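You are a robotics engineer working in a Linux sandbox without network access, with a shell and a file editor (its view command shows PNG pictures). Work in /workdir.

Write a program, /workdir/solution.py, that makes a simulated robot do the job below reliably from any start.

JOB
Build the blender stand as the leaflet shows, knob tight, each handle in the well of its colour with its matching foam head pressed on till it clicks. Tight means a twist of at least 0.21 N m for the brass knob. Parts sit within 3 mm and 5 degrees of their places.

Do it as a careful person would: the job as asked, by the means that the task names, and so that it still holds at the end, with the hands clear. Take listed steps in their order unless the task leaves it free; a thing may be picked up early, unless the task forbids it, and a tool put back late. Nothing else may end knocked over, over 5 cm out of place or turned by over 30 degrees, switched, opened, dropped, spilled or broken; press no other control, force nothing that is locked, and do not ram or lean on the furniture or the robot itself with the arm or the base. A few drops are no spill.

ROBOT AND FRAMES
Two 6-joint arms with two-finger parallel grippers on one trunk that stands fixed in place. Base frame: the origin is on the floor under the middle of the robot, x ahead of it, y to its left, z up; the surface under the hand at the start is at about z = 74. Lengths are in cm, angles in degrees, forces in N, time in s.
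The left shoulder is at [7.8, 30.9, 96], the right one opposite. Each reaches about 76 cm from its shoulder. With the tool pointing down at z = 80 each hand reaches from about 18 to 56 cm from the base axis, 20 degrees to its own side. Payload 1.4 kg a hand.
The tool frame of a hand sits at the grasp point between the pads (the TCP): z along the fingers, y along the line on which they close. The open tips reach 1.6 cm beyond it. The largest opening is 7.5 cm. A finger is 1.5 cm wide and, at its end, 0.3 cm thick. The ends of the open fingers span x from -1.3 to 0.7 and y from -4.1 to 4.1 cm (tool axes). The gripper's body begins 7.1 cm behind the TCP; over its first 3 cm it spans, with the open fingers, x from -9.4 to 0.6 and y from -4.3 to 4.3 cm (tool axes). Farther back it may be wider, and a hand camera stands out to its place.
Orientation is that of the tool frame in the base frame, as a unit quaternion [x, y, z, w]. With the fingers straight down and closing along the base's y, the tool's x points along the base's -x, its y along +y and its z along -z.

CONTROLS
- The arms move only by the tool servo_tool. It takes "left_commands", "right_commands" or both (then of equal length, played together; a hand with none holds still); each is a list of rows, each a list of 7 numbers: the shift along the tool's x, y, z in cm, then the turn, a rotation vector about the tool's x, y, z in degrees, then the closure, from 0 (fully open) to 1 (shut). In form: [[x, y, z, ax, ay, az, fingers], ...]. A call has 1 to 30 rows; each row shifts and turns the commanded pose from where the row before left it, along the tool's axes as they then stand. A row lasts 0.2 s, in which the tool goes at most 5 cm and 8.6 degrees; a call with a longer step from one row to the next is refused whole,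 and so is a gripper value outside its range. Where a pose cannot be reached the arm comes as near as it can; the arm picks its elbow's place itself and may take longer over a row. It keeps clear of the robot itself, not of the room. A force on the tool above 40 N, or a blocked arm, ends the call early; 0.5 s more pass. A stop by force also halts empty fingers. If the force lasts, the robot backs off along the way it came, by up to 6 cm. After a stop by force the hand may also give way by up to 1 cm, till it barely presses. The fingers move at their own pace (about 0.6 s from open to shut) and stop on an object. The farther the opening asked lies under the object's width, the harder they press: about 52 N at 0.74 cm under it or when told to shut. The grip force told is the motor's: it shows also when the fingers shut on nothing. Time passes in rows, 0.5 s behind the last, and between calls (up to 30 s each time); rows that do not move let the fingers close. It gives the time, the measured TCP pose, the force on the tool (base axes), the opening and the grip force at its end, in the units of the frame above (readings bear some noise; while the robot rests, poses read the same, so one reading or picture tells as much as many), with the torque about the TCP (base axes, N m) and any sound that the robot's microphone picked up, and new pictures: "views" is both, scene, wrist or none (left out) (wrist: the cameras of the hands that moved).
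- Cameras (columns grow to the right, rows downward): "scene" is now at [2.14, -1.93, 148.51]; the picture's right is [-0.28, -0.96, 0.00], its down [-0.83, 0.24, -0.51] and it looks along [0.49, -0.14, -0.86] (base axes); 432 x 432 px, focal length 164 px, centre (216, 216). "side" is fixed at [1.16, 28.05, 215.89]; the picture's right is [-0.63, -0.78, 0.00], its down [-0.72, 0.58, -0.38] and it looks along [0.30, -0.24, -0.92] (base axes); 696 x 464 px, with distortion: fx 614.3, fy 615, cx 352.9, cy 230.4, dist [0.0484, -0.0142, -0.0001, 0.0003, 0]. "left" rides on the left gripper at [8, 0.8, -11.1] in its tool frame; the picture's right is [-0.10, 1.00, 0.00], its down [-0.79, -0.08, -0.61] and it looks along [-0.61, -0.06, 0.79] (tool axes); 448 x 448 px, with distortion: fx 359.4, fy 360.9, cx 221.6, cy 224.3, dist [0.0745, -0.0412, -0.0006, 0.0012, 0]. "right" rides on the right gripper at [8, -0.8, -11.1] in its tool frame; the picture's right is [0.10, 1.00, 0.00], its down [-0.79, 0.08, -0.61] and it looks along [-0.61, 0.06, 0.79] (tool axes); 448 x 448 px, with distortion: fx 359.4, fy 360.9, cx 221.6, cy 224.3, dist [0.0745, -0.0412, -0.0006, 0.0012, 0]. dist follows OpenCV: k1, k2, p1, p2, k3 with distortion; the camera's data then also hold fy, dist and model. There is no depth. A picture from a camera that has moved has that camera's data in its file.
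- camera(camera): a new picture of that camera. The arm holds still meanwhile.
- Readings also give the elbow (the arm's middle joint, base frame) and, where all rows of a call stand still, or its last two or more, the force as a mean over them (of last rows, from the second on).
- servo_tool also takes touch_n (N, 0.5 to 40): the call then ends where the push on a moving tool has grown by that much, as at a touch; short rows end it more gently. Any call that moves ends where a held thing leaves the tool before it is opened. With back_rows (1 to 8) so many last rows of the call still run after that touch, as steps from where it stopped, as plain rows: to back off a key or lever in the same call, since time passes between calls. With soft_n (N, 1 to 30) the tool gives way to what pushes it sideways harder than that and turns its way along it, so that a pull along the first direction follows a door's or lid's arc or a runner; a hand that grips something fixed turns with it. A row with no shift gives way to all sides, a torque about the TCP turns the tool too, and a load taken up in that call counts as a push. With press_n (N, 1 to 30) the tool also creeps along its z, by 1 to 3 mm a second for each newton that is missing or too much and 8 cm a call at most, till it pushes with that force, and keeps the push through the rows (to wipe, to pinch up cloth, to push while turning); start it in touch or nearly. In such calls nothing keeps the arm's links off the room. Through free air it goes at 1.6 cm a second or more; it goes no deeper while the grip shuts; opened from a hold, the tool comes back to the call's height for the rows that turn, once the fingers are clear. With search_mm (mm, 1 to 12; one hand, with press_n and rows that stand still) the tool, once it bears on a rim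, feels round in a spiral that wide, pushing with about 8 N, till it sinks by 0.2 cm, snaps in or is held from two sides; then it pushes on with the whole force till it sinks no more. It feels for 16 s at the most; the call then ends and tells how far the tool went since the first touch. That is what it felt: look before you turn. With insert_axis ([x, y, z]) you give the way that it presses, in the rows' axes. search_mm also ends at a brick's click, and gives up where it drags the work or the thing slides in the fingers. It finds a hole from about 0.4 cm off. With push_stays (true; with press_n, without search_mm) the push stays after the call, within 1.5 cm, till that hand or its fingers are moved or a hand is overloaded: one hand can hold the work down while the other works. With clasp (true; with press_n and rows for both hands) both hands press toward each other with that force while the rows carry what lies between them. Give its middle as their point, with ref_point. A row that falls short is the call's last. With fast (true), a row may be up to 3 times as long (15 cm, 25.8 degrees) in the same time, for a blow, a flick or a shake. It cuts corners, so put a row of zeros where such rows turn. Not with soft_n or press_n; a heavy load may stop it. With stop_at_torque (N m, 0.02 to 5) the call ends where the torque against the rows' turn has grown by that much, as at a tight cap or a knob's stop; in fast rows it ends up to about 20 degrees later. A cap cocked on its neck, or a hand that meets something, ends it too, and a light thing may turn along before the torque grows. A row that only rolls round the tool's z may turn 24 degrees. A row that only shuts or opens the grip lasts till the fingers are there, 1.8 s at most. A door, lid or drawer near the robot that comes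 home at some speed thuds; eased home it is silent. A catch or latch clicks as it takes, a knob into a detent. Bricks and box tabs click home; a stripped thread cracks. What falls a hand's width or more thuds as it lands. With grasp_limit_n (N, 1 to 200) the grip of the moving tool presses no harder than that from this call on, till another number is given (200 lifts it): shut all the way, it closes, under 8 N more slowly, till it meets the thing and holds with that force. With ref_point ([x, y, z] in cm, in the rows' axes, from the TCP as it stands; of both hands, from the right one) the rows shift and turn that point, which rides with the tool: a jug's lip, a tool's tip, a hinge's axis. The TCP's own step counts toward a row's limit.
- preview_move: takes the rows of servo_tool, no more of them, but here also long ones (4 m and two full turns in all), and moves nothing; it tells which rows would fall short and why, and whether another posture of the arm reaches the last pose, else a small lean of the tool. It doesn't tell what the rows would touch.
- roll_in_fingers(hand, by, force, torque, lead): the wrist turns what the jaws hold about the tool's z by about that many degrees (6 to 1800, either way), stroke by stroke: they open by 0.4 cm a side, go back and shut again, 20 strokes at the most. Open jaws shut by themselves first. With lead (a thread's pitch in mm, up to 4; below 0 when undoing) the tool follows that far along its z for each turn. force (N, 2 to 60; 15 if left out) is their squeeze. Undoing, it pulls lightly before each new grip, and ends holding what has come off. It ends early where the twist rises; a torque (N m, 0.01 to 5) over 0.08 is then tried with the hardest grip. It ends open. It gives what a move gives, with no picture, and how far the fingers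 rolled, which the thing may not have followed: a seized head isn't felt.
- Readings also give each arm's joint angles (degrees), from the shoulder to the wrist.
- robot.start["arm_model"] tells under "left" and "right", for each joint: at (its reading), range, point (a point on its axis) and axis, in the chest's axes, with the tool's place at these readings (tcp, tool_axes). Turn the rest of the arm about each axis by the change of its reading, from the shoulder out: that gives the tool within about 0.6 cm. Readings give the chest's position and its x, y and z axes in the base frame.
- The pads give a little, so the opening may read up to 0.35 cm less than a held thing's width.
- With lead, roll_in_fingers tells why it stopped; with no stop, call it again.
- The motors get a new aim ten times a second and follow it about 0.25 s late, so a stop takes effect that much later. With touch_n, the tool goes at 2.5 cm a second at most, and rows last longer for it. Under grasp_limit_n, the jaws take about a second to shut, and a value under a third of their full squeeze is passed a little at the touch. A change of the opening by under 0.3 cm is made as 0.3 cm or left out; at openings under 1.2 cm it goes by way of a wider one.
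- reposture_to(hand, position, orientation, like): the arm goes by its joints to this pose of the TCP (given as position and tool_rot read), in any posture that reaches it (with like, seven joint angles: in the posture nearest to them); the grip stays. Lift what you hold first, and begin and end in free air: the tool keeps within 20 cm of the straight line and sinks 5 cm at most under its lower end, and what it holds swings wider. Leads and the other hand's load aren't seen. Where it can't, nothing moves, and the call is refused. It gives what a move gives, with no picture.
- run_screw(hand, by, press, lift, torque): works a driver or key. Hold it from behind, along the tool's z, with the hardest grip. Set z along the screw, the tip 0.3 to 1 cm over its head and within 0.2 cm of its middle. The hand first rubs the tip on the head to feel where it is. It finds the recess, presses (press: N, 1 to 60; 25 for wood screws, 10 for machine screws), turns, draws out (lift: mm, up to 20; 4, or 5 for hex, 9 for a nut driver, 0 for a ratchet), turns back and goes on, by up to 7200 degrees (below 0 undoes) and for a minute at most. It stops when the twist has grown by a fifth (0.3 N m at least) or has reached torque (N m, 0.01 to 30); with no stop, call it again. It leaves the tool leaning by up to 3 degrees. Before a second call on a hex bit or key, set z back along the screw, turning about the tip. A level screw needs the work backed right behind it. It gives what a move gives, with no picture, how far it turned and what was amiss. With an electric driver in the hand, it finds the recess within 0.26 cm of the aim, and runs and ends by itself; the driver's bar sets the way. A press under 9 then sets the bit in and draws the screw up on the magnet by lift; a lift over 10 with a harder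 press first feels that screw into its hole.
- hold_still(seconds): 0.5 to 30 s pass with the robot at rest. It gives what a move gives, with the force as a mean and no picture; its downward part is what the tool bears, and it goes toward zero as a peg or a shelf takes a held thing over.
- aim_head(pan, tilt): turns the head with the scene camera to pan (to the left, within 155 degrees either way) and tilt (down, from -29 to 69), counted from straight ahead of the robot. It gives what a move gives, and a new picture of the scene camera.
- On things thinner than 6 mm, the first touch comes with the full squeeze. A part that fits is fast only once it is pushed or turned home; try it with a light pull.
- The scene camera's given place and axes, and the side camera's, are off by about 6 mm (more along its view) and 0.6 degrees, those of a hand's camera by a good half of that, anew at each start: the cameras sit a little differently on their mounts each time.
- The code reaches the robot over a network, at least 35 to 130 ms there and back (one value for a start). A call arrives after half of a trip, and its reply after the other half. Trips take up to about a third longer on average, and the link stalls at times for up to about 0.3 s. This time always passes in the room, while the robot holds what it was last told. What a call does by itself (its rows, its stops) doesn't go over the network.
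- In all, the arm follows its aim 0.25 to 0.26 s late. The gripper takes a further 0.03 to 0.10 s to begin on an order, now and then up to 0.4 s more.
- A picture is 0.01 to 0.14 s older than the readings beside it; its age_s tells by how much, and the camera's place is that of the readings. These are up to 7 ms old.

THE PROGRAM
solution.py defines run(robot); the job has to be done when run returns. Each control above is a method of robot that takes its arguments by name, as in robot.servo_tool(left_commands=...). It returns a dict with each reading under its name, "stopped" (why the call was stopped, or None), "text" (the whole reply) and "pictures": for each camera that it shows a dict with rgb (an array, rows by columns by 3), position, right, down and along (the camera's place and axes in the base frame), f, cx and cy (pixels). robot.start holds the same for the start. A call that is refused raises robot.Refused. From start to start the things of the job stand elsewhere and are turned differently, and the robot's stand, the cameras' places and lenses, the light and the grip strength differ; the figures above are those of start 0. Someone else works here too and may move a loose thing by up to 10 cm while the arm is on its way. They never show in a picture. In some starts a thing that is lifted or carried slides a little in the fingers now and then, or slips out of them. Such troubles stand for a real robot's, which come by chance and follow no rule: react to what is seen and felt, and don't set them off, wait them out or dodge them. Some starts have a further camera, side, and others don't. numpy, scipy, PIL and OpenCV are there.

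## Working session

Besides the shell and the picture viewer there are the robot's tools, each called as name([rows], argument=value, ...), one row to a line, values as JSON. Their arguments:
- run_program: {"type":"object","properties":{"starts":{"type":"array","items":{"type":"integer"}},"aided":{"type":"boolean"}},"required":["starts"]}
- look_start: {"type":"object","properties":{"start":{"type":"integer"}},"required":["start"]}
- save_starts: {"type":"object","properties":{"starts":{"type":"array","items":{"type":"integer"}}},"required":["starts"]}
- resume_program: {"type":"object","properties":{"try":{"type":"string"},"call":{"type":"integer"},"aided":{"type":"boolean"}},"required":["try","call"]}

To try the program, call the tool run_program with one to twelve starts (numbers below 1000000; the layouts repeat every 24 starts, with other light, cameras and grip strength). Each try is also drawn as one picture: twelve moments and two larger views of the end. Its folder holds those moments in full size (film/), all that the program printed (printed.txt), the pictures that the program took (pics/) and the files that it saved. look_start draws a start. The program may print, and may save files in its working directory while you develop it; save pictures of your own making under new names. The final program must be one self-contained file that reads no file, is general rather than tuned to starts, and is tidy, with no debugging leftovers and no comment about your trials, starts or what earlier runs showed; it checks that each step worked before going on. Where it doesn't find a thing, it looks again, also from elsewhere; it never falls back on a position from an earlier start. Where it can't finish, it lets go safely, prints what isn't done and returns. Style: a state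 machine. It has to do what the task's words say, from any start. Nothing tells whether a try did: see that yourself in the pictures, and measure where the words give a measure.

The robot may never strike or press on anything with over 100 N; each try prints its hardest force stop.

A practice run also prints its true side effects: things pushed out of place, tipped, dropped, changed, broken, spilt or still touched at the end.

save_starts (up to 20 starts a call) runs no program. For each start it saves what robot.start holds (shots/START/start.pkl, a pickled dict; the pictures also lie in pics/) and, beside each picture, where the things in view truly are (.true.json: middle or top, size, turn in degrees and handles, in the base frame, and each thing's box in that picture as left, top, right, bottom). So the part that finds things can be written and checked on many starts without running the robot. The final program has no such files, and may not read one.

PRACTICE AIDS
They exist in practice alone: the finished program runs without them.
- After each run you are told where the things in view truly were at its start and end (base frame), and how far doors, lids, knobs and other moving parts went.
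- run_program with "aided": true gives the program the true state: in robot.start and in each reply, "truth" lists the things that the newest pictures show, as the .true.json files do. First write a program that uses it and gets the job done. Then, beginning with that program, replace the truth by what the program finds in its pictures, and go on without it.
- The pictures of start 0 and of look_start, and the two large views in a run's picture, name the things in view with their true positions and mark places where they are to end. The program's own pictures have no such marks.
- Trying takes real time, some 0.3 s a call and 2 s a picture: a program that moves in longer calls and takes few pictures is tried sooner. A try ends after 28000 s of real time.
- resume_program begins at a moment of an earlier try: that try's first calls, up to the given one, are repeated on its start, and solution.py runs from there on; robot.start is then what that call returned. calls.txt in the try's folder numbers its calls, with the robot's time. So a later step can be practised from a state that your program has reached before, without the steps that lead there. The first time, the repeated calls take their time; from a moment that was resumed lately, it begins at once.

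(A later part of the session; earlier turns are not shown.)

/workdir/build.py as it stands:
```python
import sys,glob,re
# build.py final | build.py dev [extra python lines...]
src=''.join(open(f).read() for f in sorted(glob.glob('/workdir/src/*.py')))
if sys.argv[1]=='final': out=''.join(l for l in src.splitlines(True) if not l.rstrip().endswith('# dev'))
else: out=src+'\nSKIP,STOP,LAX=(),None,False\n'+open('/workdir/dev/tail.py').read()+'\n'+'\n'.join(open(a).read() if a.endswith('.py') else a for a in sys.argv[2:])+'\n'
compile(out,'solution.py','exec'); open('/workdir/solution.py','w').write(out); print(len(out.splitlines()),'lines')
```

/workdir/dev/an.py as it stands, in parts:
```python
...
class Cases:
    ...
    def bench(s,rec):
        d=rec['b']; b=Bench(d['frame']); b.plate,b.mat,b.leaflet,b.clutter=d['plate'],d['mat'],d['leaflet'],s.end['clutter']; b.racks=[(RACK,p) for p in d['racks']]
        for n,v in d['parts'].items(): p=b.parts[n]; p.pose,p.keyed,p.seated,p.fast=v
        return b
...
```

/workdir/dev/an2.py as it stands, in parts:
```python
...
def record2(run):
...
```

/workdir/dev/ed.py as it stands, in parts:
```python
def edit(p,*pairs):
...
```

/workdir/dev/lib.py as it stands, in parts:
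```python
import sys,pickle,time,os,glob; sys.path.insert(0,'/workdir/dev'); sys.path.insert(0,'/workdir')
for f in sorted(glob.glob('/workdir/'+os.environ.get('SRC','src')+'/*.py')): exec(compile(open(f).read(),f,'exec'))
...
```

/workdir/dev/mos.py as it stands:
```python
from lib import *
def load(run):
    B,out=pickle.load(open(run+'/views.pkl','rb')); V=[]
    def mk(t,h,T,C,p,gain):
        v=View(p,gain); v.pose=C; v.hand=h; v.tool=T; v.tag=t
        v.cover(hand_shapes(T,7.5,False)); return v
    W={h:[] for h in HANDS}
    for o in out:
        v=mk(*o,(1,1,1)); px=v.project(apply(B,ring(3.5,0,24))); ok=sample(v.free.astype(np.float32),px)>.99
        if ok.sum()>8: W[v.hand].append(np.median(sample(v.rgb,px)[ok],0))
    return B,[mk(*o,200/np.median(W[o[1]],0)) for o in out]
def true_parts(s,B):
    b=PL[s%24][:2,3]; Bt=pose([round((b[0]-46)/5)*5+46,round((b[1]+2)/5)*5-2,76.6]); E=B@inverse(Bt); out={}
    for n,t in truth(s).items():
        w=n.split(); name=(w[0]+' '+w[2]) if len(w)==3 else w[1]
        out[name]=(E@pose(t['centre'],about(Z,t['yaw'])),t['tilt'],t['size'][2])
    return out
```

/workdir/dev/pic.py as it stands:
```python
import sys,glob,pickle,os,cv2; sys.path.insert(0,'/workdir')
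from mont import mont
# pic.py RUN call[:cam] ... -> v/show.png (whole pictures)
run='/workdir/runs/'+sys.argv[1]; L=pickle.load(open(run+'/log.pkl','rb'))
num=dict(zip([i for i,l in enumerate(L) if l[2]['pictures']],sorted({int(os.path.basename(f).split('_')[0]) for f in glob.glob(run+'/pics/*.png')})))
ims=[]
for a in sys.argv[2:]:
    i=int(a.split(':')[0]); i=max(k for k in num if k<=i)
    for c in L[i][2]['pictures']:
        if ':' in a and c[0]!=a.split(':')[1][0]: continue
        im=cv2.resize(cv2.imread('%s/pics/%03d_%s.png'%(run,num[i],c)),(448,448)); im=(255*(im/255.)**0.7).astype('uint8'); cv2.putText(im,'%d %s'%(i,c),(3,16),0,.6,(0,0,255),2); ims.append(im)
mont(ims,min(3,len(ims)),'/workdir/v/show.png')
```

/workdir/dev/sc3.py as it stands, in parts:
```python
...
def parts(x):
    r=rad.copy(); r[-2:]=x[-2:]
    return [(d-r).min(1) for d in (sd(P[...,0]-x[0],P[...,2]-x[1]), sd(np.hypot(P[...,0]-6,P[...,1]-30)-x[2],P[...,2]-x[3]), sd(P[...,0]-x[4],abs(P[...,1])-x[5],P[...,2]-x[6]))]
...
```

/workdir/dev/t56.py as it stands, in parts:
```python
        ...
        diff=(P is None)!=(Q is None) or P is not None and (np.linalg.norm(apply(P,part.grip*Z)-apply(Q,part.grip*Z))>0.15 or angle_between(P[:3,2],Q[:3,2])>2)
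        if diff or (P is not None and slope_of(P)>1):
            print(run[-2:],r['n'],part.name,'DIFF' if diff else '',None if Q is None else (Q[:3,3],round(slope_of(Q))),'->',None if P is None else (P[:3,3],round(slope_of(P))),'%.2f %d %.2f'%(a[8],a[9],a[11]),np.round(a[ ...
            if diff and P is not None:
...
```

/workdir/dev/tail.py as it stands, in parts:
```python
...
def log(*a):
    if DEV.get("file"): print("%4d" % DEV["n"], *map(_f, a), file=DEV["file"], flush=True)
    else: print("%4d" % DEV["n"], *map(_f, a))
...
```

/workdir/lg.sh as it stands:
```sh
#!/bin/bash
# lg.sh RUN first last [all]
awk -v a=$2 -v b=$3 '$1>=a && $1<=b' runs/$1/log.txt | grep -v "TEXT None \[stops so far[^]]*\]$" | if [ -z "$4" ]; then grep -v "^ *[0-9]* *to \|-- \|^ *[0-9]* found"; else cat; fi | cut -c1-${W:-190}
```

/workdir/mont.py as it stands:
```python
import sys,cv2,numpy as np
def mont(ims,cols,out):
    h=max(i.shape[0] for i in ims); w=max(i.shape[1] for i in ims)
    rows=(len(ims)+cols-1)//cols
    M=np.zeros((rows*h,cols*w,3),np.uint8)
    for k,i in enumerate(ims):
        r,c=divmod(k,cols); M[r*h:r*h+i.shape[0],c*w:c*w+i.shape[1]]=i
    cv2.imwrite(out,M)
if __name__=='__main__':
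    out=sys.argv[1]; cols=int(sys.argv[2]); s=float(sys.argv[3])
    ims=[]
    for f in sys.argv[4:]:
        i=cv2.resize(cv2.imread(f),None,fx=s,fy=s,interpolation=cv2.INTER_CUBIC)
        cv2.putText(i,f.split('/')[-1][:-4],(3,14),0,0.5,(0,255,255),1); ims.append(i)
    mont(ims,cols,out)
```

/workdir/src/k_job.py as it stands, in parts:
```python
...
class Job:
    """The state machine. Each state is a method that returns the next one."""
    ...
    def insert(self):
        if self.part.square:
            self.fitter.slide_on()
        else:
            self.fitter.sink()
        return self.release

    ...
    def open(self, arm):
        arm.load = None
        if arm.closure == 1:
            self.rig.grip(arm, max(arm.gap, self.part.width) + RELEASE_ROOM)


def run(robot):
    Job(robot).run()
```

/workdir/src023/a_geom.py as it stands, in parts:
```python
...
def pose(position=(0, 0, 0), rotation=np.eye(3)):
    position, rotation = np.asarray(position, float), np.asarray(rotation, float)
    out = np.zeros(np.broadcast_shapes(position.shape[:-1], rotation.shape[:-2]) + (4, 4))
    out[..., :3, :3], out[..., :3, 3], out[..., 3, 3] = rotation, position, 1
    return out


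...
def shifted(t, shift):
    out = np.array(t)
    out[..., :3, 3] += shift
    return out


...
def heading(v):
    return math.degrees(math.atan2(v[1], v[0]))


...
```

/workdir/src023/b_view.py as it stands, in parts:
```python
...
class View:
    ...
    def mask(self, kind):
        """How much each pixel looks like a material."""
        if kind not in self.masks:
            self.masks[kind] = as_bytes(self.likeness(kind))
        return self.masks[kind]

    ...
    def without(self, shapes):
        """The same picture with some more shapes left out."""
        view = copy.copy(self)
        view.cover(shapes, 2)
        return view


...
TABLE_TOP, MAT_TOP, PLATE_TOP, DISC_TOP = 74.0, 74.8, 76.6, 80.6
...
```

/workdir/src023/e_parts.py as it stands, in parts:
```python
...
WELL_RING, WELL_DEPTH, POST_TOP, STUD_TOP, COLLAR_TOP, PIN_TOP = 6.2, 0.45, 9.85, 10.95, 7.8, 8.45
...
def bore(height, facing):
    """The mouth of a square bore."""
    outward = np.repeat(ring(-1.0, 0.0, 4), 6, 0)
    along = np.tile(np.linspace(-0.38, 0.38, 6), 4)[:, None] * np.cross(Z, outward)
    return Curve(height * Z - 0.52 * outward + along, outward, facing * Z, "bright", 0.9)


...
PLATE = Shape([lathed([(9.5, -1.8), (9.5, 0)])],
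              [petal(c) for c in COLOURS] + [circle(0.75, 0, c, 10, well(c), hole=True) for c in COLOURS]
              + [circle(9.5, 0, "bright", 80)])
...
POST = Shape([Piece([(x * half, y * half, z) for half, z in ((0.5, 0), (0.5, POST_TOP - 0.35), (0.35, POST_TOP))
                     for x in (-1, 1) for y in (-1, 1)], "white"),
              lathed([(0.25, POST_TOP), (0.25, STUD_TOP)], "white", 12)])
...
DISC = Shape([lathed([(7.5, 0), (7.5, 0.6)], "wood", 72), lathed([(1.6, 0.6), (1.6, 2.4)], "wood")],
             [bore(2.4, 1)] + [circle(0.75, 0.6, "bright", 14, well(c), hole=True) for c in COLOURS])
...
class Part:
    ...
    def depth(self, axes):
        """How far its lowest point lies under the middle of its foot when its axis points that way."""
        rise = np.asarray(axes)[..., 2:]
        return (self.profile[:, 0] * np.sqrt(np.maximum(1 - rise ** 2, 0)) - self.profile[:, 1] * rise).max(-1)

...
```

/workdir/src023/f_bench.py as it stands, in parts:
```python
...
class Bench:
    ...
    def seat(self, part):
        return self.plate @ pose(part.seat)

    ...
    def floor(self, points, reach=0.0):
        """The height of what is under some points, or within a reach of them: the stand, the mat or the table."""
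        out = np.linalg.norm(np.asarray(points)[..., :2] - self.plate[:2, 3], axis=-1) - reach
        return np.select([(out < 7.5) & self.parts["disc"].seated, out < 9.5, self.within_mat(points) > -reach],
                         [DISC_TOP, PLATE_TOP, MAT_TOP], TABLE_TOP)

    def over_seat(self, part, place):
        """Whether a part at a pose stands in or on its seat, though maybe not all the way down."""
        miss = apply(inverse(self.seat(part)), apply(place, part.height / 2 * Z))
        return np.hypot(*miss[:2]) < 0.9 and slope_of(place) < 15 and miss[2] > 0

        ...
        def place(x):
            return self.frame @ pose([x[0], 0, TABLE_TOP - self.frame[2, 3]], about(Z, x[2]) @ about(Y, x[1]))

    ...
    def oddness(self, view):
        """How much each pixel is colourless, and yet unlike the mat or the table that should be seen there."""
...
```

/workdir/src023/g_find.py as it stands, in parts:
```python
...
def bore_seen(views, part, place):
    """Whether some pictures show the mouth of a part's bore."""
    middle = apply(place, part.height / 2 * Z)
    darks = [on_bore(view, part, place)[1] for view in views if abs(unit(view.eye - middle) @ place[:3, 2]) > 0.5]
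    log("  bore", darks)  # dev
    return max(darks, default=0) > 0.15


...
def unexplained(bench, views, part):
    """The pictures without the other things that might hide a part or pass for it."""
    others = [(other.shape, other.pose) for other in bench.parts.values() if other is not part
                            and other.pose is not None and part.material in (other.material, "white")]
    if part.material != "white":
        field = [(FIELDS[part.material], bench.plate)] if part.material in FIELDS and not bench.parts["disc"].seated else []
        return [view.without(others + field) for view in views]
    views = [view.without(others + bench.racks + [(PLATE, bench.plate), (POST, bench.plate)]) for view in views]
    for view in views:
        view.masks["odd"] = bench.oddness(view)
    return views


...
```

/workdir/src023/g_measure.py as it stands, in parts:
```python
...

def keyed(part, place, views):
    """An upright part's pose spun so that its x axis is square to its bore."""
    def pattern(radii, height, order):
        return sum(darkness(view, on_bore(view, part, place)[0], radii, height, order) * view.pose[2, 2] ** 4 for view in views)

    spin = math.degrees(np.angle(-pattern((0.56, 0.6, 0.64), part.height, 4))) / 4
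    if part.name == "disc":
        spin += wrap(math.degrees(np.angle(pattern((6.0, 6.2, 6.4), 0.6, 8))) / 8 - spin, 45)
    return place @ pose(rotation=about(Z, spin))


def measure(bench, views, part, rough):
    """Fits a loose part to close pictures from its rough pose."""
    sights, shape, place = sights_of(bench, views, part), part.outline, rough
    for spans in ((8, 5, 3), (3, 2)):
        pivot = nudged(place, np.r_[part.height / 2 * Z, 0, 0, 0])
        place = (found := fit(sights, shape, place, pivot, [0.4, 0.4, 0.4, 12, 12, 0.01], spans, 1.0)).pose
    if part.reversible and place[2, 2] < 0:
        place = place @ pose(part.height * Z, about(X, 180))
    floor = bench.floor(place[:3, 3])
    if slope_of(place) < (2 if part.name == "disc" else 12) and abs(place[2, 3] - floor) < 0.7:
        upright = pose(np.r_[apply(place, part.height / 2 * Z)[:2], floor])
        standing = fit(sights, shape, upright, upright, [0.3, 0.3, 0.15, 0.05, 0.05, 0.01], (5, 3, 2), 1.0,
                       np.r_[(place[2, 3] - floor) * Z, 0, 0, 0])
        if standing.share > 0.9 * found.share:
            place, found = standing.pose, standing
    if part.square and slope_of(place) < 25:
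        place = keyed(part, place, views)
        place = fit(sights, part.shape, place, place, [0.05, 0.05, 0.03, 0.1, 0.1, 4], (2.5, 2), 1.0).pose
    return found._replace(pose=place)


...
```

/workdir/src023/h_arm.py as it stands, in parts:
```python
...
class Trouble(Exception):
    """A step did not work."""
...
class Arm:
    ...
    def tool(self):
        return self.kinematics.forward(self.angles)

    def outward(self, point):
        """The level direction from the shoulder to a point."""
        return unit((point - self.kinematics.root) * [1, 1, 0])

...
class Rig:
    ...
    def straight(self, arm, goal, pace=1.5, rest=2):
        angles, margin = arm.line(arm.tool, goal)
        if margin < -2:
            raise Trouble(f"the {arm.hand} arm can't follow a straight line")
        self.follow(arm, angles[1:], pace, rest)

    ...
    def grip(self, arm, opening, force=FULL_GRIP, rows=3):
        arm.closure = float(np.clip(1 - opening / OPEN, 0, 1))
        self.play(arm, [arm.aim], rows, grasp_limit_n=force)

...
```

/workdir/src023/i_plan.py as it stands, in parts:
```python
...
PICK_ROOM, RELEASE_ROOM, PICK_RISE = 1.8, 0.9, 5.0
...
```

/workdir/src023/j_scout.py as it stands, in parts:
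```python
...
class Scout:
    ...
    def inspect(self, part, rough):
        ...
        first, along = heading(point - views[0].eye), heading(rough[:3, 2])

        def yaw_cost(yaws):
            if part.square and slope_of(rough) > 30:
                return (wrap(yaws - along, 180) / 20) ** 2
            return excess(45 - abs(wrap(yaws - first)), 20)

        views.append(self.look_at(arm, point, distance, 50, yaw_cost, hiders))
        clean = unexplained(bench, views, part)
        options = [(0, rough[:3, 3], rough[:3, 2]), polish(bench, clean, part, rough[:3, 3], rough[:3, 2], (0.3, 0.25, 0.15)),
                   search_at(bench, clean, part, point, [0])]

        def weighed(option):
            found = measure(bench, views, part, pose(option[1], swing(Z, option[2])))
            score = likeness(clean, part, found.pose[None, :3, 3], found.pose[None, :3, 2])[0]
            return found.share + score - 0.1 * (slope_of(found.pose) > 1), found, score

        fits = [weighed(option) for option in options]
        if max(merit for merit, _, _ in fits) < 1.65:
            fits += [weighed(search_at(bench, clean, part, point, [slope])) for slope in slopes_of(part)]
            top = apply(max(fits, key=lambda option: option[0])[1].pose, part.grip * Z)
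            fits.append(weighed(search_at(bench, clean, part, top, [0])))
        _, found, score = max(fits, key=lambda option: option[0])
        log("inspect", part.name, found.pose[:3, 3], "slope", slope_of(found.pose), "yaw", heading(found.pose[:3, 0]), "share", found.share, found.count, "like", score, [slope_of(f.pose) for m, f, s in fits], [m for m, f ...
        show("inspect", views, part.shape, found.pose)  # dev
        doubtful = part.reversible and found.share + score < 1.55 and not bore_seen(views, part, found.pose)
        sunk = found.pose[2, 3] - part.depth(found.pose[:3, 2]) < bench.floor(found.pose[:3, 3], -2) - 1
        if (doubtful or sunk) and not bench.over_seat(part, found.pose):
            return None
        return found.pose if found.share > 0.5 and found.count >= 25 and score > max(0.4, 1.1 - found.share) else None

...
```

```bash
cd /workdir/dev && (SRC=src023 timeout 560 python an2.py 023_start82 2>&1 | tail -3); python - <<'EOF'
import sys; sys.path.insert(0,'/workdir/dev')
from ed import edit
edit('j_scout.py','''        clean = unexplained(bench, views, part)
        options''','''        clean = views if part.material == "white" and bench.floor(point) > MAT_TOP else unexplained(bench, views, part)
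        options''')
edit('k_job.py','''        if arm.closure == 1:
            self.rig.grip(arm, max(arm.gap, self.part.width) + RELEASE_ROOM)
''','''        if arm.closure == 1:
            opening = max(arm.gap, self.part.width) + RELEASE_ROOM
            try:
                self.rig.grip(arm, opening)
            except Stopped:  # a jolt as the part comes free halts the fingers
                self.rig.grip(arm, opening)
''')
EOF
cat lib.py | head -30; cat an.py | head -60
```

```text
Trouble: the sleeve is nowhere to be seen.
Not done: sleeve, knob, teal handle, blue handle, purple handle, pink handle, red handle, orange handle, yellow handle, green handle, teal head, blue head, purple head, pink head, red head, orange head, yellow head, green head.
023_start82 50 561
import sys,pickle,time,os,glob; sys.path.insert(0,'/workdir/dev'); sys.path.insert(0,'/workdir')
for f in sorted(glob.glob('/workdir/'+os.environ.get('SRC','src')+'/*.py')): exec(compile(open(f).read(),f,'exec'))
from mont import mont
from truth import truth,PL
np.set_printoptions(precision=2,suppress=True,linewidth=170)
def rd(r,h): return pose(r[h+'_position'],Rotation.from_quat(r[h+'_tool_rot']).as_matrix())
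SKIP,STOP,LAX=(),None,True

exec(compile(open('/workdir/dev/tail.py').read(),'tail.py','exec'))
def fat(d):
    v=View(d); v.hands=[([FINGERS[1],FINGERS[-1],RAIL,BACK_OF_HAND][k],p) for k,p in d['hands']]; v.cover(v.hands); return v
"""an.py RUN: records the belief at each anchored() call -> /workdir/an/RUN.pkl ; load(run) gives the cases"""
from replay import *
import lib
G=vars(lib)
def belief(b): return dict(frame=b.frame,plate=b.plate,mat=b.mat,leaflet=b.leaflet,racks=[p for _,p in b.racks],clutter=b.clutter,parts={n:(p.pose,p.keyed,p.seated,p.fast) for n,p in b.parts.items()})
def record(run):
    out=[]; old=Scout.anchored; oldlook=Rig.look
    def look(s,*arms):
        vs=oldlook(s,*arms)
        for a,v in zip(arms,vs): v.src=(DEV['n'],a.hand,a.tool,a.gap,s.other(a).tool,s.other(a).gap)
        return vs
    Rig.look=look
    def anchored(s,views,point,hiders=()):
        j=DEV['job']; b=belief(s.bench); b['clutter']=None
        rec=dict(n=DEV['n'],b=b,views=[(v.src,v.pose.copy(),v.gain) for v in views],point=point,part=j.part.name,held=[p for _,p in hiders],
                 arm=j.arm.hand if j.arm else None,caller=sys._getframe(1).f_code.co_name,place=j.fitter.place if j.fitter else None)
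        r=old(s,views,point,hiders); rec['after']=[v.pose.copy() for v in views]; rec['slack']=list(r[1]); rec['plate']=s.bench.plate; out.append(rec); return r
    Scout.anchored=anchored
    job=replay('/workdir/runs/'+run,10**9,10**9,quiet=True)
    os.makedirs('/workdir/an',exist_ok=True); pickle.dump((out,belief(job.bench),[(a.offsets,a.mount,a.gain) for a in job.rig.arms]),open('/workdir/an/%s.pkl'%run,'wb')); print(run,len(out),DEV['n'])
class Cases:
    def __init__(s,run):
        s.run=run; s.recs,s.end,s.cal=pickle.load(open('/workdir/an/%s.pkl'%run,'rb')); s.R=Replay('/workdir/runs/'+run)
    def bench(s,rec):
        d=rec['b']; b=Bench(d['frame']); b.plate,b.mat,b.leaflet,b.clutter=d['plate'],d['mat'],d['leaflet'],s.end['clutter']; b.racks=[(RACK,p) for p in d['racks']]
        for n,v in d['parts'].items(): p=b.parts[n]; p.pose,p.keyed,p.seated,p.fast=v
        return b
    def views(s,rec):
        out=[]
        for (n,hand,tool,gap,otool,ogap),T,gain in rec['views']:
            v=View(s.R.get(n)['pictures'][hand],gain); v.pose=T.copy(); v.hand=hand; v.tool=tool
            v.hands=hand_shapes(tool,gap,False)+hand_shapes(otool,ogap,True); v.cover(v.hands); out.append(v)
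        return out
    def at(s,n): return [r for r in s.recs if r['n']==n][0]
if __name__=='__main__':
    for run in sys.argv[1:]: record(run)
```

```bash
cd /workdir/dev && timeout 570 python t56.py 023_start82 2>&1 | cut -c1-220 | tail -60
```

```text
82 209 sleeve DIFF None -> (array([51.39,  7.9 , 82.58]), 1) 1.00 58 0.67 [1. 9. 1.] [1.67 1.27 1.27]
82 213 sleeve DIFF None -> (array([51.38,  7.88, 82.6 ]), 0) 0.95 59 0.69 [ 0.  2.  1. 19. 74.  1.] [1.64 1.36 1.36 1.   0.61 1.34]
82 217 sleeve DIFF None -> (array([51.79,  7.74, 81.6 ]), 7) 0.95 38 0.51 [ 2. 12.  7. 15. 88.  7.] [0.78 1.3  1.32 0.92 0.43 1.36]
82 284 sleeve DIFF None -> (array([51.42,  7.92, 82.59]), 1) 0.97 59 0.68 [1. 2. 1.] [1.65 1.34 1.34]
82 288 sleeve DIFF None -> (array([51.19,  8.04, 80.97]), 5) 0.76 26 0.55 [ 7. 13.  5. 41. 82.  5.] [0.75 1.14 1.16 0.84 0.53 1.22]
82 353 sleeve DIFF None -> (array([51.4 ,  7.95, 82.58]), 0) 0.95 59 0.70 [0. 9. 3.] [1.65 1.32 1.33]
82 357 sleeve DIFF None -> (array([51.3 ,  7.89, 81.46]), 1) 0.91 41 0.59 [ 5.  1.  8. 16. 71. 12.] [0.71 1.4  1.26 1.2  0.47 1.21]
82 423 sleeve DIFF None -> (array([51.44,  7.97, 82.56]), 0) 0.95 58 0.72 [0. 7. 5.] [1.67 1.34 1.34]
82 427 sleeve DIFF None -> (array([51.66,  7.79, 81.71]), 4) 0.96 48 0.52 [ 3.  8.  4.  2. 81.  3.] [0.82 1.32 1.38 1.36 0.28 1.35]
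82 494 sleeve DIFF None -> (array([51.41,  7.94, 82.54]), 0) 0.94 58 0.70 [ 0. 16.  3. 20. 72.  3.] [1.64 1.25 1.28 0.59 0.37 1.3 ]
82 498 sleeve DIFF None -> (array([51.59,  7.83, 81.73]), 2) 0.98 48 0.55 [ 2.  2. 11. 16. 82.  3.] [0.82 1.43 1.29 0.91 0.37 1.43]
023_start82 cpu 34
```

```bash
cd /workdir/dev && python - <<'EOF'
import sys; sys.path.insert(0,'/workdir/dev')
from ed import edit
edit('j_scout.py',('''        doubtful = part.reversible''','''        return found.pose if found.share > 0.5'''),
'''        at_seat = bench.over_seat(part, found.pose)
        lowest = bench.seat(part)[2, 3] - 0.6 if at_seat else bench.floor(found.pose[:3, 3], -2) - 1
        doubtful = part.reversible and not at_seat and found.share + score < 1.55 and not bore_seen(views, part, found.pose)
        if doubtful or found.pose[2, 3] - part.depth(found.pose[:3, 2]) < lowest:
            return None
''')
edit('g_find.py','''    views = [view.without(others + bench.racks + [(PLATE, bench.plate), (POST, bench.plate)]) for view in views]
    for view in views:
        view.masks["odd"] = bench.oddness(view)
    return views
''','''    clean = [view.without(others + bench.racks + [(PLATE, bench.plate), (POST, bench.plate)]) for view in views]
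    for view, whole in zip(clean, views):
        view.masks["odd"], disc = bench.oddness(view), bench.parts["disc"]
        if disc.seated:  # white shows well on its wood
            face = whole.without([(POST, bench.plate)]).free & ~whole.without([(DISC, disc.pose)]).free
            view.free, view.masks["odd"] = view.free | face, np.where(face, view.mask("white"), view.masks["odd"])
    return clean
''')
EOF
cat > t61.py <<'EOF'
"""false sleeve on the bare post"""
from an2 import *
import lib,time,types
logs=[]; vars(lib)['log']=lambda *a: logs.append(a)
C=Cases(sys.argv[1])
EOF
ls ../an | tr '\n' ' '; sed -n 150,200p ../runs/023_start86/log.txt | grep -v "   to " | cut -c1-200
```

```text
022_start77.pkl 022_start78.pkl 022_start78.s.pkl 022_start79.pkl 022_start79.s.pkl 022_start80.l.pkl 022_start80.pkl 022_start80.s.pkl 022_start81.pkl 022_start85.l.pkl 022_start85.pkl 022_start85.s.pkl 022_start87.pkl 022_start90.l.pkl 022_start90.pkl 022_start90.s.pkl 022_start91.pkl 022_start92.pkl 022_start92.s.pkl 022_start93.pkl 022_start93.s.pkl 022_start95.l.pkl 022_start95.pkl 022_start95.s.pkl 023_start82.l.pkl  176 -- insert disc
 177 -- release disc
 179 -- check disc
 180   stand sought 0.54 49 [0.57 0.71] []
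 180 check disc [0.06 0.02 -0.09] slope 0.84 yaw -8.60 share 0.58 115 sz 0.01 [0.10 0.10]
 180 PRINT Trouble: the holes of the disc aren't right over the wells.
 180 -- recover disc
 180 -- choose disc
 180 -- locate disc
 185 inspect disc [52.00 -2.99 80.12] slope 0.26 yaw -9.66 share 0.97 172 like 0.88 [0.26 26.53 25.01] [1.86 0.85 0.80]
 185 -- plan disc
 185 -- approach disc
 185 pick right cost 0.01 angles [30.87 45.51 78.14 26.31 2.59 4.89] tilt 30.14
 188 hover [-0.11 0.10 -0.10] share 0.89 116
 188 -- descend disc
 192 -- grasp disc
 194 grasp: miss [0.03 -0.02 0.07 0.13 0.15 0.10] gap 3.08 of 3.20 force [0.42 0.59 4.26] moved [0.06 -0.06 0.08 0.21 0.05 -0.01] sag [0.10 0.09 -0.01 -0.25 0.09 0.28]
 194 -- align disc
 194 observer -110.19 [-3.78 28.73 7.76]
 196   stand moved [-0.17 -0.04 -0.00 -0.00 -0.00 -2.35] 0.89 58
 196   sight: change [-0.04 -0.10 -0.02 -0.02 -0.15 0.12] share 0.92 248 at [-0.00 0.01 0.00 0.01 -0.17 -5.88] [0.10 4.00]
 197   sight: change [-0.00 -0.00 0.00 0.01 0.01 -0.02] share 0.92 248 at [-0.00 0.01 0.01 0.02 -0.16 -5.90] [0.10 4.00]
 197 -- insert disc
 198 -- release disc
 200 -- check disc
 201   stand sought 0.53 45 [0.97 0.90] []
 201 check disc [0.06 0.03 0.03] slope 0.12 yaw -0.49 share 0.94 211 sz 0.02 [0.10 4.00]
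 201 -- choose disc
 201 -- locate sleeve
 206 inspect sleeve [65.47 1.38 74.91] slope 89.94 yaw -77.07 share 0.83 67 like 0.89 [89.30 89.32 19.48 89.95 89.94 19.82] [1.62 1.62 0.71 1.62 1.62 0.77]
 206 -- plan sleeve
 206 -- locate teal handle
 210 inspect teal handle [66.34 8.85 73.87] slope 0.01 yaw -0.00 share 0.88 115 like 0.69 [0.01 0.01 0.01 17.78 91.34 0.01] [1.58 1.56 1.56 0.96 0.57 1.57]
 210 -- plan teal handle
 210 -- approach teal handle
 210 pick left cost 12.29 angles [-23.99 61.04 61.50 11.26 -21.80 -19.60] tilt 50.01
 213 hover [0.08 0.10 -0.19] share 0.85 67
 213 -- descend teal handle
 217 -- grasp teal handle
 219 grasp: miss [-0.02 0.01 0.00 0.04 -0.08 -0.25] gap 2.44 of 2.50 force [-1.18 0.55 2.45] moved [-0.01 0.02 0.03 -0.03 -0.19 0.05] sag [0.05 -0.05 -0.09 -0.09 -0.03 0.01]
 220 -- heft teal handle
 221 held [-0.34 0.06 0.10 0.24 3.09 0.00] share 0.88 98 gap 2.44
 221 -- carry teal handle
 221 put False [38.83 -2.25 74.80] slope 0.00 angles [-44.25 24.52 131.09 -28.78 0.74 0.27] tilt 53.17
 222 -- set_down teal handle
```

```bash
cd /workdir && W=200 ./lg.sh 023_start86 105 181 all | cut -c1-200; cd dev; python pic.py 023_start86 159 180 201
```

```text
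 105    to 0.87 [0.02 -0.06 0.05 -0.21 -0.28 -0.04] F [-0.34 -0.28 2.75] T [0.05 0.07 -0.03] rise 0.94
 105 -- release spacer
 107 -- check spacer
 108 check spacer [-0.01 -0.01 0.02] slope 0.01 yaw 0.11 share 1.00 18 sz 0.03 [0.10 0.10]
 108 -- choose spacer
 108 -- locate disc
 113 inspect disc [57.21 -23.63 74.73] slope 0.03 yaw 14.25 share 0.94 179 like 0.92 [0.03 0.03 0.03] [1.86 1.85 1.85]
 113 -- plan disc
 113 -- approach disc
 113 pick right cost 0.24 angles [5.26 48.09 86.70 16.61 -9.37 -16.58] tilt 29.98
 116 hover [-0.03 0.00 -0.14] share 1.00 171
 116 -- descend disc
 120 -- grasp disc
 122 grasp: miss [0.06 0.01 0.00 -0.16 0.19 0.18] gap 3.02 of 3.20 force [-7.64 -0.64 3.48] moved [-0.02 0.08 0.07 -0.36 -0.01 -0.00] sag [-0.00 -0.03 -0.01 -0.03 0.00 0.05]
 123 -- heft disc
 124 held [0.04 0.06 -0.02 -0.04 -0.02 -0.05] share 0.95 191 gap 3.02
 124 -- carry disc
 124 put True [52.02 -2.96 80.00] slope 0.00 angles [32.60 47.03 75.40 29.48 11.52 20.77] tilt 30.18
 125 -- align disc
 125 observer -64.13 [-17.99 23.44 5.21]
 127    to 9.45 [-0.02 -0.09 0.05 -0.00 0.19 0.04] F [4.10 4.12 1.61] T [-0.08 0.11 0.03] rise 9.49
 128    to 9.20 [0.05 -0.04 0.17 0.13 0.08 -0.08] F [1.66 1.21 2.00] T [-0.05 0.09 0.12] rise 9.37
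 129    to 8.95 [-0.03 -0.02 0.02 0.11 0.15 -0.04] F [2.84 1.54 1.30] T [-0.02 0.12 0.10] rise 8.97
 130   sight: change [-0.02 0.06 0.01 0.21 0.16 0.12] share 0.85 259 at [-0.05 0.04 8.96 0.33 0.29 0.08] [4.00 0.10]
 131    to 8.74 [-0.07 0.02 0.01 0.14 0.24 0.04] F [2.48 0.95 1.29] T [-0.05 0.11 0.04] rise 8.74
 132    to 8.51 [-0.00 0.05 0.06 0.18 0.13 0.05] F [1.40 0.83 1.97] T [0.00 0.12 0.07] rise 8.57
 133    to 8.28 [-0.00 -0.01 -0.07 0.06 0.07 -0.03] F [0.92 0.70 0.84] T [-0.02 0.12 0.08] rise 8.21
 134    to 8.05 [0.06 -0.02 0.05 0.02 -0.07 -0.07] F [0.73 0.52 1.72] T [-0.01 0.07 0.06] rise 8.10
 135   sight: change [-0.00 -0.00 0.02 0.02 -0.00 -0.05] share 0.87 303 at [0.05 -0.02 8.11 0.03 -0.06 -0.12] [4.00 0.10]
 135 -- insert disc
 136    to 7.84 [-0.04 -0.04 -0.08 0.00 0.07 -0.09] F [1.44 0.13 1.57] T [0.00 0.12 0.07] rise 7.76
 137    to 7.57 [0.01 -0.02 -0.08 0.04 -0.07 -0.09] F [0.22 -0.32 1.75] T [-0.03 0.13 0.10] rise 7.48
 138    to 7.29 [0.01 -0.01 -0.06 0.05 -0.04 -0.08] F [-0.08 -0.56 2.00] T [-0.03 0.07 0.04] rise 7.23
 139    to 7.02 [-0.01 -0.02 -0.04 -0.09 0.18 -0.09] F [-1.91 -1.76 1.15] T [-0.02 0.11 0.02] rise 6.99
 140    to 6.75 [0.01 -0.01 -0.03 -0.04 0.09 -0.15] F [-0.09 -0.58 2.45] T [0.00 0.10 0.05] rise 6.73
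 141    to 6.50 [0.00 -0.01 -0.04 -0.04 0.12 -0.14] F [-0.24 -0.69 2.04] T [-0.03 0.14 0.06] rise 6.46
 142    to 6.28 [-0.05 -0.03 -0.04 -0.04 0.15 -0.17] F [0.27 0.51 2.17] T [-0.04 0.10 0.06] rise 6.24
 143    to 6.05 [-0.03 -0.03 0.03 -0.02 0.09 -0.19] F [-0.05 0.17 2.04] T [-0.05 0.09 0.08] rise 6.08
 144    to 5.83 [0.01 0.01 -0.07 -0.07 0.19 -0.13] F [-1.44 -1.31 1.72] T [-0.03 0.13 0.02] rise 5.76
 145    to 5.60 [-0.03 -0.02 -0.10 -0.08 0.21 -0.13] F [0.04 -0.44 2.21] T [-0.02 0.11 0.04] rise 5.50
 146    to 5.38 [-0.02 -0.01 0.07 -0.05 0.17 -0.14] F [0.90 0.74 1.55] T [-0.02 0.09 0.04] rise 5.45
 147    to 5.15 [-0.03 -0.03 -0.07 -0.12 0.21 -0.16] F [-2.32 -1.46 0.76] T [-0.02 0.11 0.03] rise 5.08
 148    to 4.48 [0.00 0.01 0.05 -0.06 0.16 -0.12] F [0.01 -0.11 1.89] T [-0.02 0.11 0.07] rise 4.53
 149    to 3.88 [0.02 -0.03 -0.12 0.01 -0.10 -0.21] F [2.35 1.93 1.92] T [-0.04 0.20 0.06] rise 3.76
 150    to 3.28 [0.01 -0.03 0.08 0.09 -0.22 -0.19] F [0.87 0.45 2.55] T [-0.06 0.10 0.06] rise 3.37
 151    to 2.69 [0.02 -0.02 0.33 0.18 -0.33 -0.22] F [-0.71 -0.26 6.71] T [-0.04 0.21 0.05] rise 3.12
 152    to 2.09 [0.03 -0.04 0.07 0.10 -0.27 -0.23] F [-0.14 -0.08 2.17] T [-0.08 0.09 0.02] rise 2.17
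 153    to 1.49 [0.04 -0.05 0.02 0.04 -0.27 -0.28] F [-0.43 -0.03 2.53] T [-0.07 0.11 0.05] rise 1.52
 154    to 0.89 [-0.01 -0.03 -0.05 -0.04 -0.15 -0.21] F [-2.51 -1.74 1.52] T [-0.04 0.08 -0.02] rise 0.84
 155    to 0.30 [-0.01 -0.02 0.03 -0.10 -0.07 -0.16] F [-0.43 -0.38 2.17] T [-0.02 0.07 0.01] rise 0.33
 156    to -0.30 [0.01 -0.02 0.32 -0.09 -0.09 -0.16] F [0.28 1.51 7.83] T [-0.01 0.25 0.00] rise 0.15
 156 -- release disc
 158 -- check disc
 159 check disc [0.05 -0.01 0.07] slope 0.04 yaw -2.85 share 0.92 185 sz 0.01 [0.10 0.10]
 159 PRINT Trouble: the holes of the disc aren't right over the wells.
 159 -- recover disc
 159 -- choose disc
 159 -- locate disc
 164 inspect disc [52.10 -2.94 80.17] slope 0.45 yaw -49.02 share 0.97 169 like 0.90 [0.47 0.45 12.11] [1.86 1.87 0.55]
 164 -- plan disc
 164 -- approach disc
 164 pick right cost 0.28 angles [28.20 46.74 75.63 29.26 -11.44 -19.83] tilt 30.42
 167 hover [-0.03 -0.03 -0.17] share 0.94 130
 167 -- descend disc
 171 -- grasp disc
 173 grasp: miss [0.04 0.04 -0.02 -0.12 0.17 0.20] gap 3.06 of 3.20 force [-2.44 -0.58 2.07] moved [-0.01 0.05 0.00 -0.24 -0.06 0.11] sag [0.11 -0.00 0.04 -0.21 0.09 0.09]
 173 -- align disc
 173 observer -91.49 [-23.44 17.99 5.21]
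 175   sight: change [-0.02 -0.06 0.04 0.06 -0.01 0.18] share 0.86 205 at [0.03 0.01 0.03 0.08 0.27 42.45] [0.10 4.00]
 176   sight: change [-0.00 0.00 0.00 -0.04 0.02 -0.04] share 0.88 209 at [0.02 0.01 0.03 0.05 0.28 42.40] [0.10 4.00]
 176 -- insert disc
 177    to -0.30 [-0.12 0.41 0.30 1.26 -0.29 1.15] F [-0.33 -1.20 3.27] T [-0.13 0.00 0.27] rise 0.03
 177 -- release disc
 179 -- check disc
 180   stand sought 0.54 49 [0.57 0.71] []
 180 check disc [0.06 0.02 -0.09] slope 0.84 yaw -8.60 share 0.58 115 sz 0.01 [0.10 0.10]
 180 PRINT Trouble: the holes of the disc aren't right over the wells.
 180 -- recover disc
 180 -- choose disc
 180 -- locate disc
```

View /workdir/v/show.png

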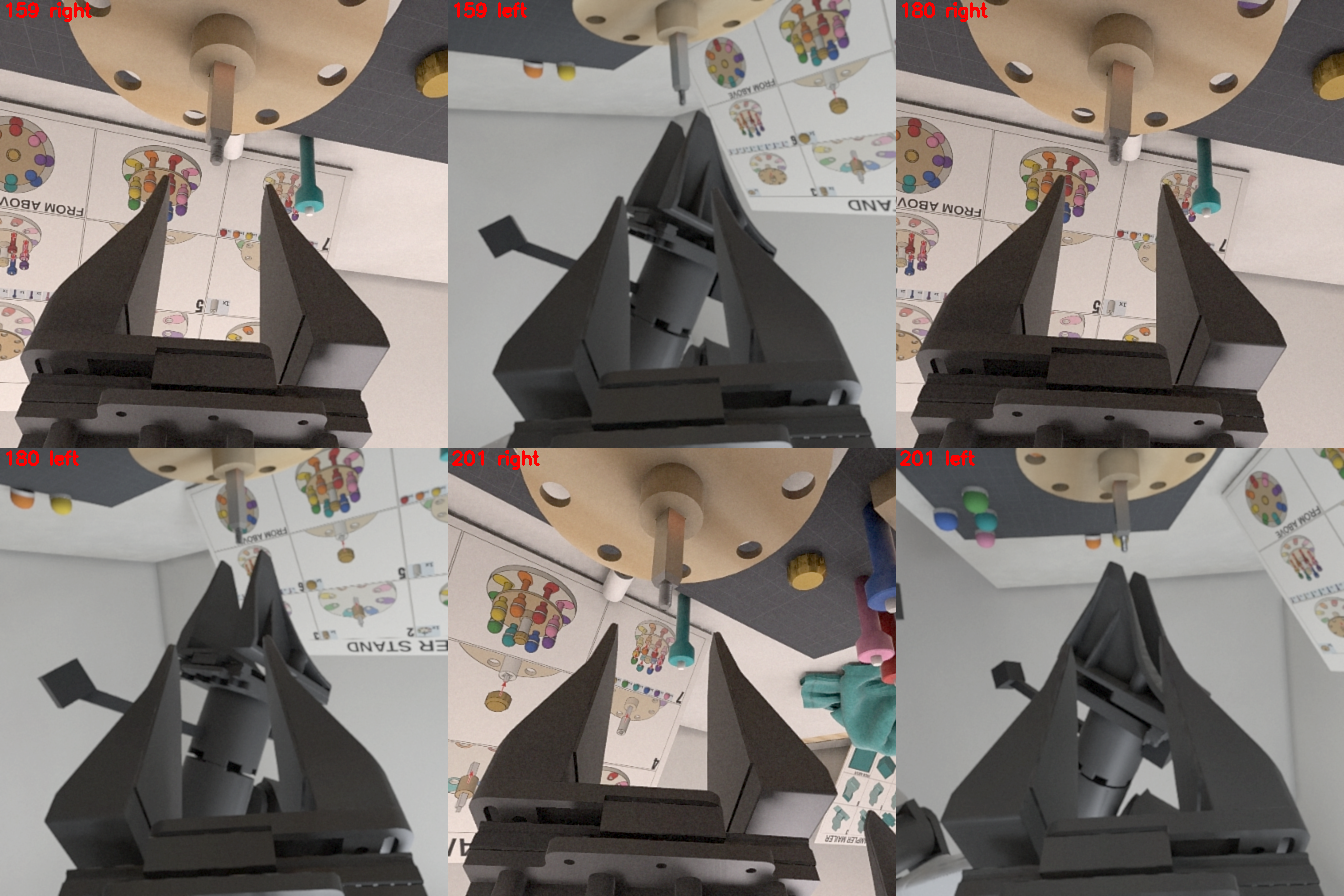

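```bash
cd /workdir/dev && python - <<'EOF'
import sys; sys.path.insert(0,'/workdir/dev')
from ed import edit
edit('g_measure.py','''def keyed(part, place, views):
    """An upright part's pose spun so that its x axis is square to its bore."""''','''def keyed(bench, part, place, views):
    """An upright part's pose spun so that its x axis is square to its bore, or to the post if that fills the bore."""''',
'''    spin = math.degrees(np.angle(-pattern((0.56, 0.6, 0.64), part.height, 4))) / 4
''','''    if bench.over_seat(part, place) and place[2, 3] < bench.plate[2, 3] + POST_TOP - 0.7:
        spin = heading(bench.plate[:3, 0]) - heading(place[:3, 0])
    else:
        spin = math.degrees(np.angle(-pattern((0.56, 0.6, 0.64), part.height, 4))) / 4
''','place = keyed(part, place, views)','place = keyed(bench, part, place, views)')
EOF
grep -n "keyed(" ../src/*.py; cat > an3.py <<'EOF'
"""an3.py RUN last: like an2 but only up to a call"""
import an2, sys, replay as rp_
old=an2.replay
an2.replay=lambda run,a,b,quiet: old(run,a,int(sys.argv[2]),quiet=quiet)
an2.record2(sys.argv[1])
EOF
SRC=src023 timeout 500 python an3.py 023_start86 215 | tail -2; sed -i 's/if diff or (P is not None and slope_of(P)>1):/if diff or os.environ.get("ALL") or (P is not None and slope_of(P)>1):/; s/np.array(a\[13\]),flush/np.array(a[13]),"yaw %.1f"%a[6],flush/' t56.py; ALL=1 python t56.py 023_start86 | cut -c1-200
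```

```text
../src/g_measure.py:22:def keyed(bench, part, place, views):
../src/g_measure.py:52:        place = keyed(bench, part, place, views)
Trouble: the holes of the disc aren't right over the wells.
023_start86 13 215
86 59 spacer  (array([42.97, 20.03, 74.85]), 0) -> (array([42.97, 20.03, 74.85]), 0) 0.68 63 0.63 [ 0.  0.  0.  2. 89.  0.] [1.29 1.3  1.3  0.92 0.66 1.28] yaw -34.3
86 113 disc  (array([ 57.21, -23.63,  74.73]), 0) -> (array([ 57.21, -23.63,  74.73]), 0) 0.94 179 0.92 [0. 0. 0.] [1.86 1.85 1.85] yaw 14.2
86 164 disc  (array([52.1 , -2.94, 80.17]), 0) -> (array([52.1 , -2.94, 80.17]), 0) 0.97 169 0.90 [ 0.  0. 12.] [1.86 1.87 0.55] yaw -4.0
86 185 disc  (array([52.  , -2.99, 80.12]), 0) -> (array([52.  , -2.99, 80.12]), 0) 0.97 172 0.88 [ 0. 27. 25.] [1.86 0.85 0.8 ] yaw -9.7
86 206 sleeve  (array([65.47,  1.38, 74.91]), 90) -> (array([65.46,  1.38, 74.89]), 89) 0.85 69 0.89 [89. 89. 19. 89. 90. 18.] [1.62 1.62 0.71 1.65 1.62 0.72] yaw -75.0
86 210 teal handle  (array([66.34,  8.85, 73.87]), 0) -> (array([66.34,  8.85, 73.87]), 0) 0.88 115 0.69 [ 0.  0.  0. 18. 91.  0.] [1.58 1.56 1.56 0.96 0.57 1.57] yaw -0.0
023_start86 cpu 6
```

```bash
cd /workdir/dev && cat > inj_a.py <<'EOF'
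SKIP = tuple(f"{c} {k}" for c in ("blue", "purple", "pink", "orange", "yellow", "green") for k in ("handle", "head"))
_check, _done = Job.check, set()
def check(self):
    if self.part.kind not in _done:
        _done.add(self.part.kind)
        raise Trouble(f"INJECTED at the check of the {self.part.name}")
    return _check(self)
Job.check = check
def review(self): return self.finish
Job.review = review
EOF
cat > inj_b.py <<'EOF'
SKIP = tuple(f"{c} {k}" for c in ("blue", "purple", "pink", "orange", "yellow", "green") for k in ("handle", "head"))
_carry, _done = Job.carry, set()
def _drop(self):
    log("INJECTED drop of", self.part.name, (self.arm.tool @ self.arm.load.pose)[:3, 3])
    self.rig.grip(self.arm, self.part.width + 1.2); self.rig.grip(self.arm, 0)
def carry(self):
    first = self.part.kind not in _done and self.part.kind in KINDS
    if first and WHERE == "mat":
        _done.add(self.part.kind); self.rig.straight(self.arm, shifted(self.arm.tool, 3 * Z)); _drop(self)
        return self.heft
    state = _carry(self)
    if first and state == self.align:
        _done.add(self.part.kind)
        aside = 4.5 if self.part.step < 4 else 1.5
        self.rig.straight(self.arm, shifted(self.arm.tool, -aside * self.arm.outward(self.arm.tool[:3, 3]))); _drop(self)
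    return state
Job.carry = carry
def review(self): return self.finish
Job.review = review
EOF
cd .. && timeout 300 python dev/mock.py 10 2>&1 | tail -3; rm -rf src024; cp -r src src024; python build.py dev dev/inj_a.py
```

```text
  File "/workdir/src/g_measure.py", line 52, in measure
    place = keyed(bench, part, place, views)
TypeError: <lambda>() takes 3 positional arguments but 4 were given
2625 lines
```

```bash
cd /workdir && grep -n "keyed" dev/mock.py; sed -i 's/\(keyed.\{0,12\}lambda \)/\1bench_,/' dev/mock.py; grep -n "keyed" dev/mock.py; timeout 300 python dev/mock.py 10 2>&1 | tail -3
```

```text
61:  likeness=lambda v,p,f,a:np.ones(len(f)),keyed=lambda p,pl,v:pl,bore_seen=lambda *a:True,
61:  likeness=lambda v,p,f,a:np.ones(len(f)),keyed=lambda bench_,p,pl,v:pl,bore_seen=lambda *a:True,
The stand is built.
sim 1747.8000000001346 calls 1062 cpu 31.05117893218994
```

run_program(starts=[106,110])

```text
start 106: the program ran to its end; ended at 1526 s after 759 calls; force stops 0; side effects: none; picture: runs/024_start106/film.png
truly, at the start (base frame, cm): thick spacer middle [53.2, 26.4, 76.5], turned -90.0 degrees; holed disc middle [51.8, -11.7, 76.0], turned 89.0 degrees; slim sleeve middle [30.8, 32.2, 76.8], turned 44.0 degrees; red blender handle middle [38.5, 47.5, 75.1], turned 60.0 degrees; orange blender handle middle [63.6, 33.5, 79.0], turned -116.0 degrees; yellow blender handle middle [35.5, 22.3, 79.0], turned -90.0 degrees; green blender handle middle [61.2, 22.0, 79.0], turned 102.0 degrees; teal blender handle middle [53.2, 37.9, 79.0], turned 34.0 degrees; blue blender handle middle [45.0, 22.3, 79.0], turned -90.0 degrees; purple blender handle middle [33.4, 9.3, 79.0], turned 109.0 degrees; pink blender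 handle middle [47.5, 39.7, 79.0], turned -56.0 degrees; brass knob middle [53.4, 21.7, 75.8], turned -1.0 degrees; red foam head middle [31.2, 17.5, 75.9], turned 164.0 degrees; orange foam head middle [36.1, 2.2, 75.9], turned -12.0 degrees; yellow foam head middle [38.7, -16.1, 75.9], turned 143.0 degrees; green foam head middle [49.8, -22.8, 75.9], turned -136.0 degrees
truly, at the end (base frame, cm): thick spacer middle [51.0, 8.0, 78.3], turned -91.0 degrees; holed disc middle [51.0, 8.0, 81.2], turned 88.0 degrees; slim sleeve middle [51.0, 8.0, 84.4], turned -5.0 degrees; red blender handle middle [44.8, 8.1, 80.3], turned -38.0 degrees; orange blender handle middle [63.6, 33.5, 79.0], turned -116.0 degrees; yellow blender handle middle [35.5, 22.3, 79.0], turned -90.0 degrees; green blender handle middle [61.2, 22.0, 79.0], turned 102.0 degrees; teal blender handle middle [57.2, 7.9, 80.3], turned 6.0 degrees; blue blender handle middle [45.0, 22.3, 79.0], turned -90.0 degrees; purple blender handle middle [33.4, 9.3, 79.0], turned 109.0 degrees; pink blender handle middle [47.5, 39.7, 79.0], turned -56.0 degrees; brass knob middle [51.0, 8.0, 87.4], turned -55.0 degrees; red foam head middle [44.9, 8.1, 85.0], turned 148.0 degrees; orange foam head middle [36.1, 2.2, 75.9], turned -12.0 degrees; yellow foam head middle [38.7, -16.1, 75.9], turned 143.0 degrees; green foam head middle [49.8, -22.8, 75.9], turned -136.0 degrees

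start 110: the program ran to its end; ended at 108 s after 86 calls; force stops 0; side effects: none; picture: runs/024_start110/film.png
truly, at the start (base frame, cm): thick spacer middle [41.7, 20.6, 76.5], turned -33.0 degrees; holed disc middle [56.8, -22.4, 76.0], turned -74.0 degrees; slim sleeve middle [66.2, 2.8, 75.1], turned -76.0 degrees; red blender handle middle [52.4, 25.9, 79.0], turned -9.0 degrees; orange blender handle middle [30.8, 19.4, 79.0], turned -72.0 degrees; yellow blender handle middle [35.1, 6.9, 79.0], turned -48.0 degrees; green blender handle middle [41.4, 29.8, 79.0], turned 27.0 degrees; teal blender handle middle [64.9, 10.0, 78.2], turned -55.0 degrees; blue blender handle middle [47.1, 12.5, 79.0], turned 64.0 degrees; purple blender handle middle [47.4, 27.3, 79.0], turned 139.0 degrees; pink blender handle middle [51.5, 19.8, 79.0], turned 66.0 degrees; brass knob middle [53.4, 14.1, 75.8], turned -158.0 degrees; red foam head middle [33.3, -5.9, 75.9], turned -96.0 degrees; orange foam head middle [50.9, -36.7, 75.7], turned 178.0 degrees; yellow foam head middle [55.5, -35.6, 75.9], turned 136.0 degrees; green foam head middle [36.2, -19.3, 75.9], turned -176.0 degrees
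truly, at the end (base frame, cm): thick spacer middle [41.7, 20.6, 76.5], turned -33.0 degrees; holed disc middle [56.8, -22.4, 76.0], turned -74.0 degrees; slim sleeve middle [66.2, 2.8, 75.1], turned -76.0 degrees; red blender handle middle [52.4, 25.9, 79.0], turned -9.0 degrees; orange blender handle middle [30.8, 19.4, 79.0], turned -72.0 degrees; yellow blender handle middle [35.1, 6.9, 79.0], turned -48.0 degrees; green blender handle middle [41.4, 29.8, 79.0], turned 27.0 degrees; teal blender handle middle [64.9, 10.0, 78.2], turned -55.0 degrees; blue blender handle middle [47.1, 12.5, 79.0], turned 64.0 degrees; purple blender handle middle [47.4, 27.3, 79.0], turned 139.0 degrees; pink blender handle middle [51.5, 19.8, 79.0], turned 66.0 degrees; brass knob middle [53.4, 14.1, 75.8], turned -158.0 degrees; red foam head middle [33.3, -5.9, 75.9], turned -96.0 degrees; orange foam head middle [50.9, -36.7, 75.7], turned 178.0 degrees; yellow foam head middle [55.5, -35.6, 75.9], turned 136.0 degrees; green foam head middle [36.2, -19.3, 75.9], turned -176.0 degrees
```

```bash
cd /workdir; cut -c1-240 runs/024_start110/log.txt | head -120; echo ======; grep "PRINT\|CRASH" runs/024_start106/log.txt | cut -c1-200
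```

```text
   0 -- survey 
   8 PRINT Trouble: the base plate is nowhere to be seen.
   8 -- recover 
   8 -- survey 
  14 PRINT Trouble: the base plate is nowhere to be seen.
  14 -- recover 
  14 -- survey 
  20 PRINT Trouble: the base plate is nowhere to be seen.
  20 -- recover 
  20 -- survey 
  26 PRINT Trouble: the base plate is nowhere to be seen.
  26 -- recover 
  26 -- survey 
  32 PRINT Trouble: the base plate is nowhere to be seen.
  32 -- recover 
  32 -- survey 
  38 PRINT Trouble: the base plate is nowhere to be seen.
  38 -- recover 
  38 -- survey 
  44 PRINT Trouble: the base plate is nowhere to be seen.
  44 -- recover 
  44 -- survey 
  50 PRINT Trouble: the base plate is nowhere to be seen.
  50 -- recover 
  50 -- survey 
  56 PRINT Trouble: the base plate is nowhere to be seen.
  56 -- recover 
  56 -- survey 
  62 PRINT Trouble: the base plate is nowhere to be seen.
  62 -- recover 
  62 -- survey 
  68 PRINT Trouble: the base plate is nowhere to be seen.
  68 -- recover 
  68 -- survey 
  74 PRINT Trouble: the base plate is nowhere to be seen.
  74 -- recover 
  74 -- survey 
  80 PRINT Trouble: the base plate is nowhere to be seen.
  80 -- recover 
  80 -- survey 
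  86 PRINT Trouble: the base plate is nowhere to be seen.
  86 -- finish 
  86 PRINT Not done: spacer, disc, sleeve, knob, teal handle, blue handle, purple handle, pink handle, red handle, orange handle, yellow handle, green handle, teal head, blue head, purple head, pink head, red head, orange head, yellow head,
  86 cpu 5.46 sim 107.80
======
 108 PRINT Trouble: INJECTED at the check of the spacer.
 181 PRINT Trouble: INJECTED at the check of the disc.
 248 PRINT Trouble: INJECTED at the check of the sleeve.
 464 PRINT Trouble: INJECTED at the check of the knob.
 573 PRINT Trouble: INJECTED at the check of the teal handle.
 682 PRINT Trouble: INJECTED at the check of the teal head.
 759 PRINT The stand is built.
```

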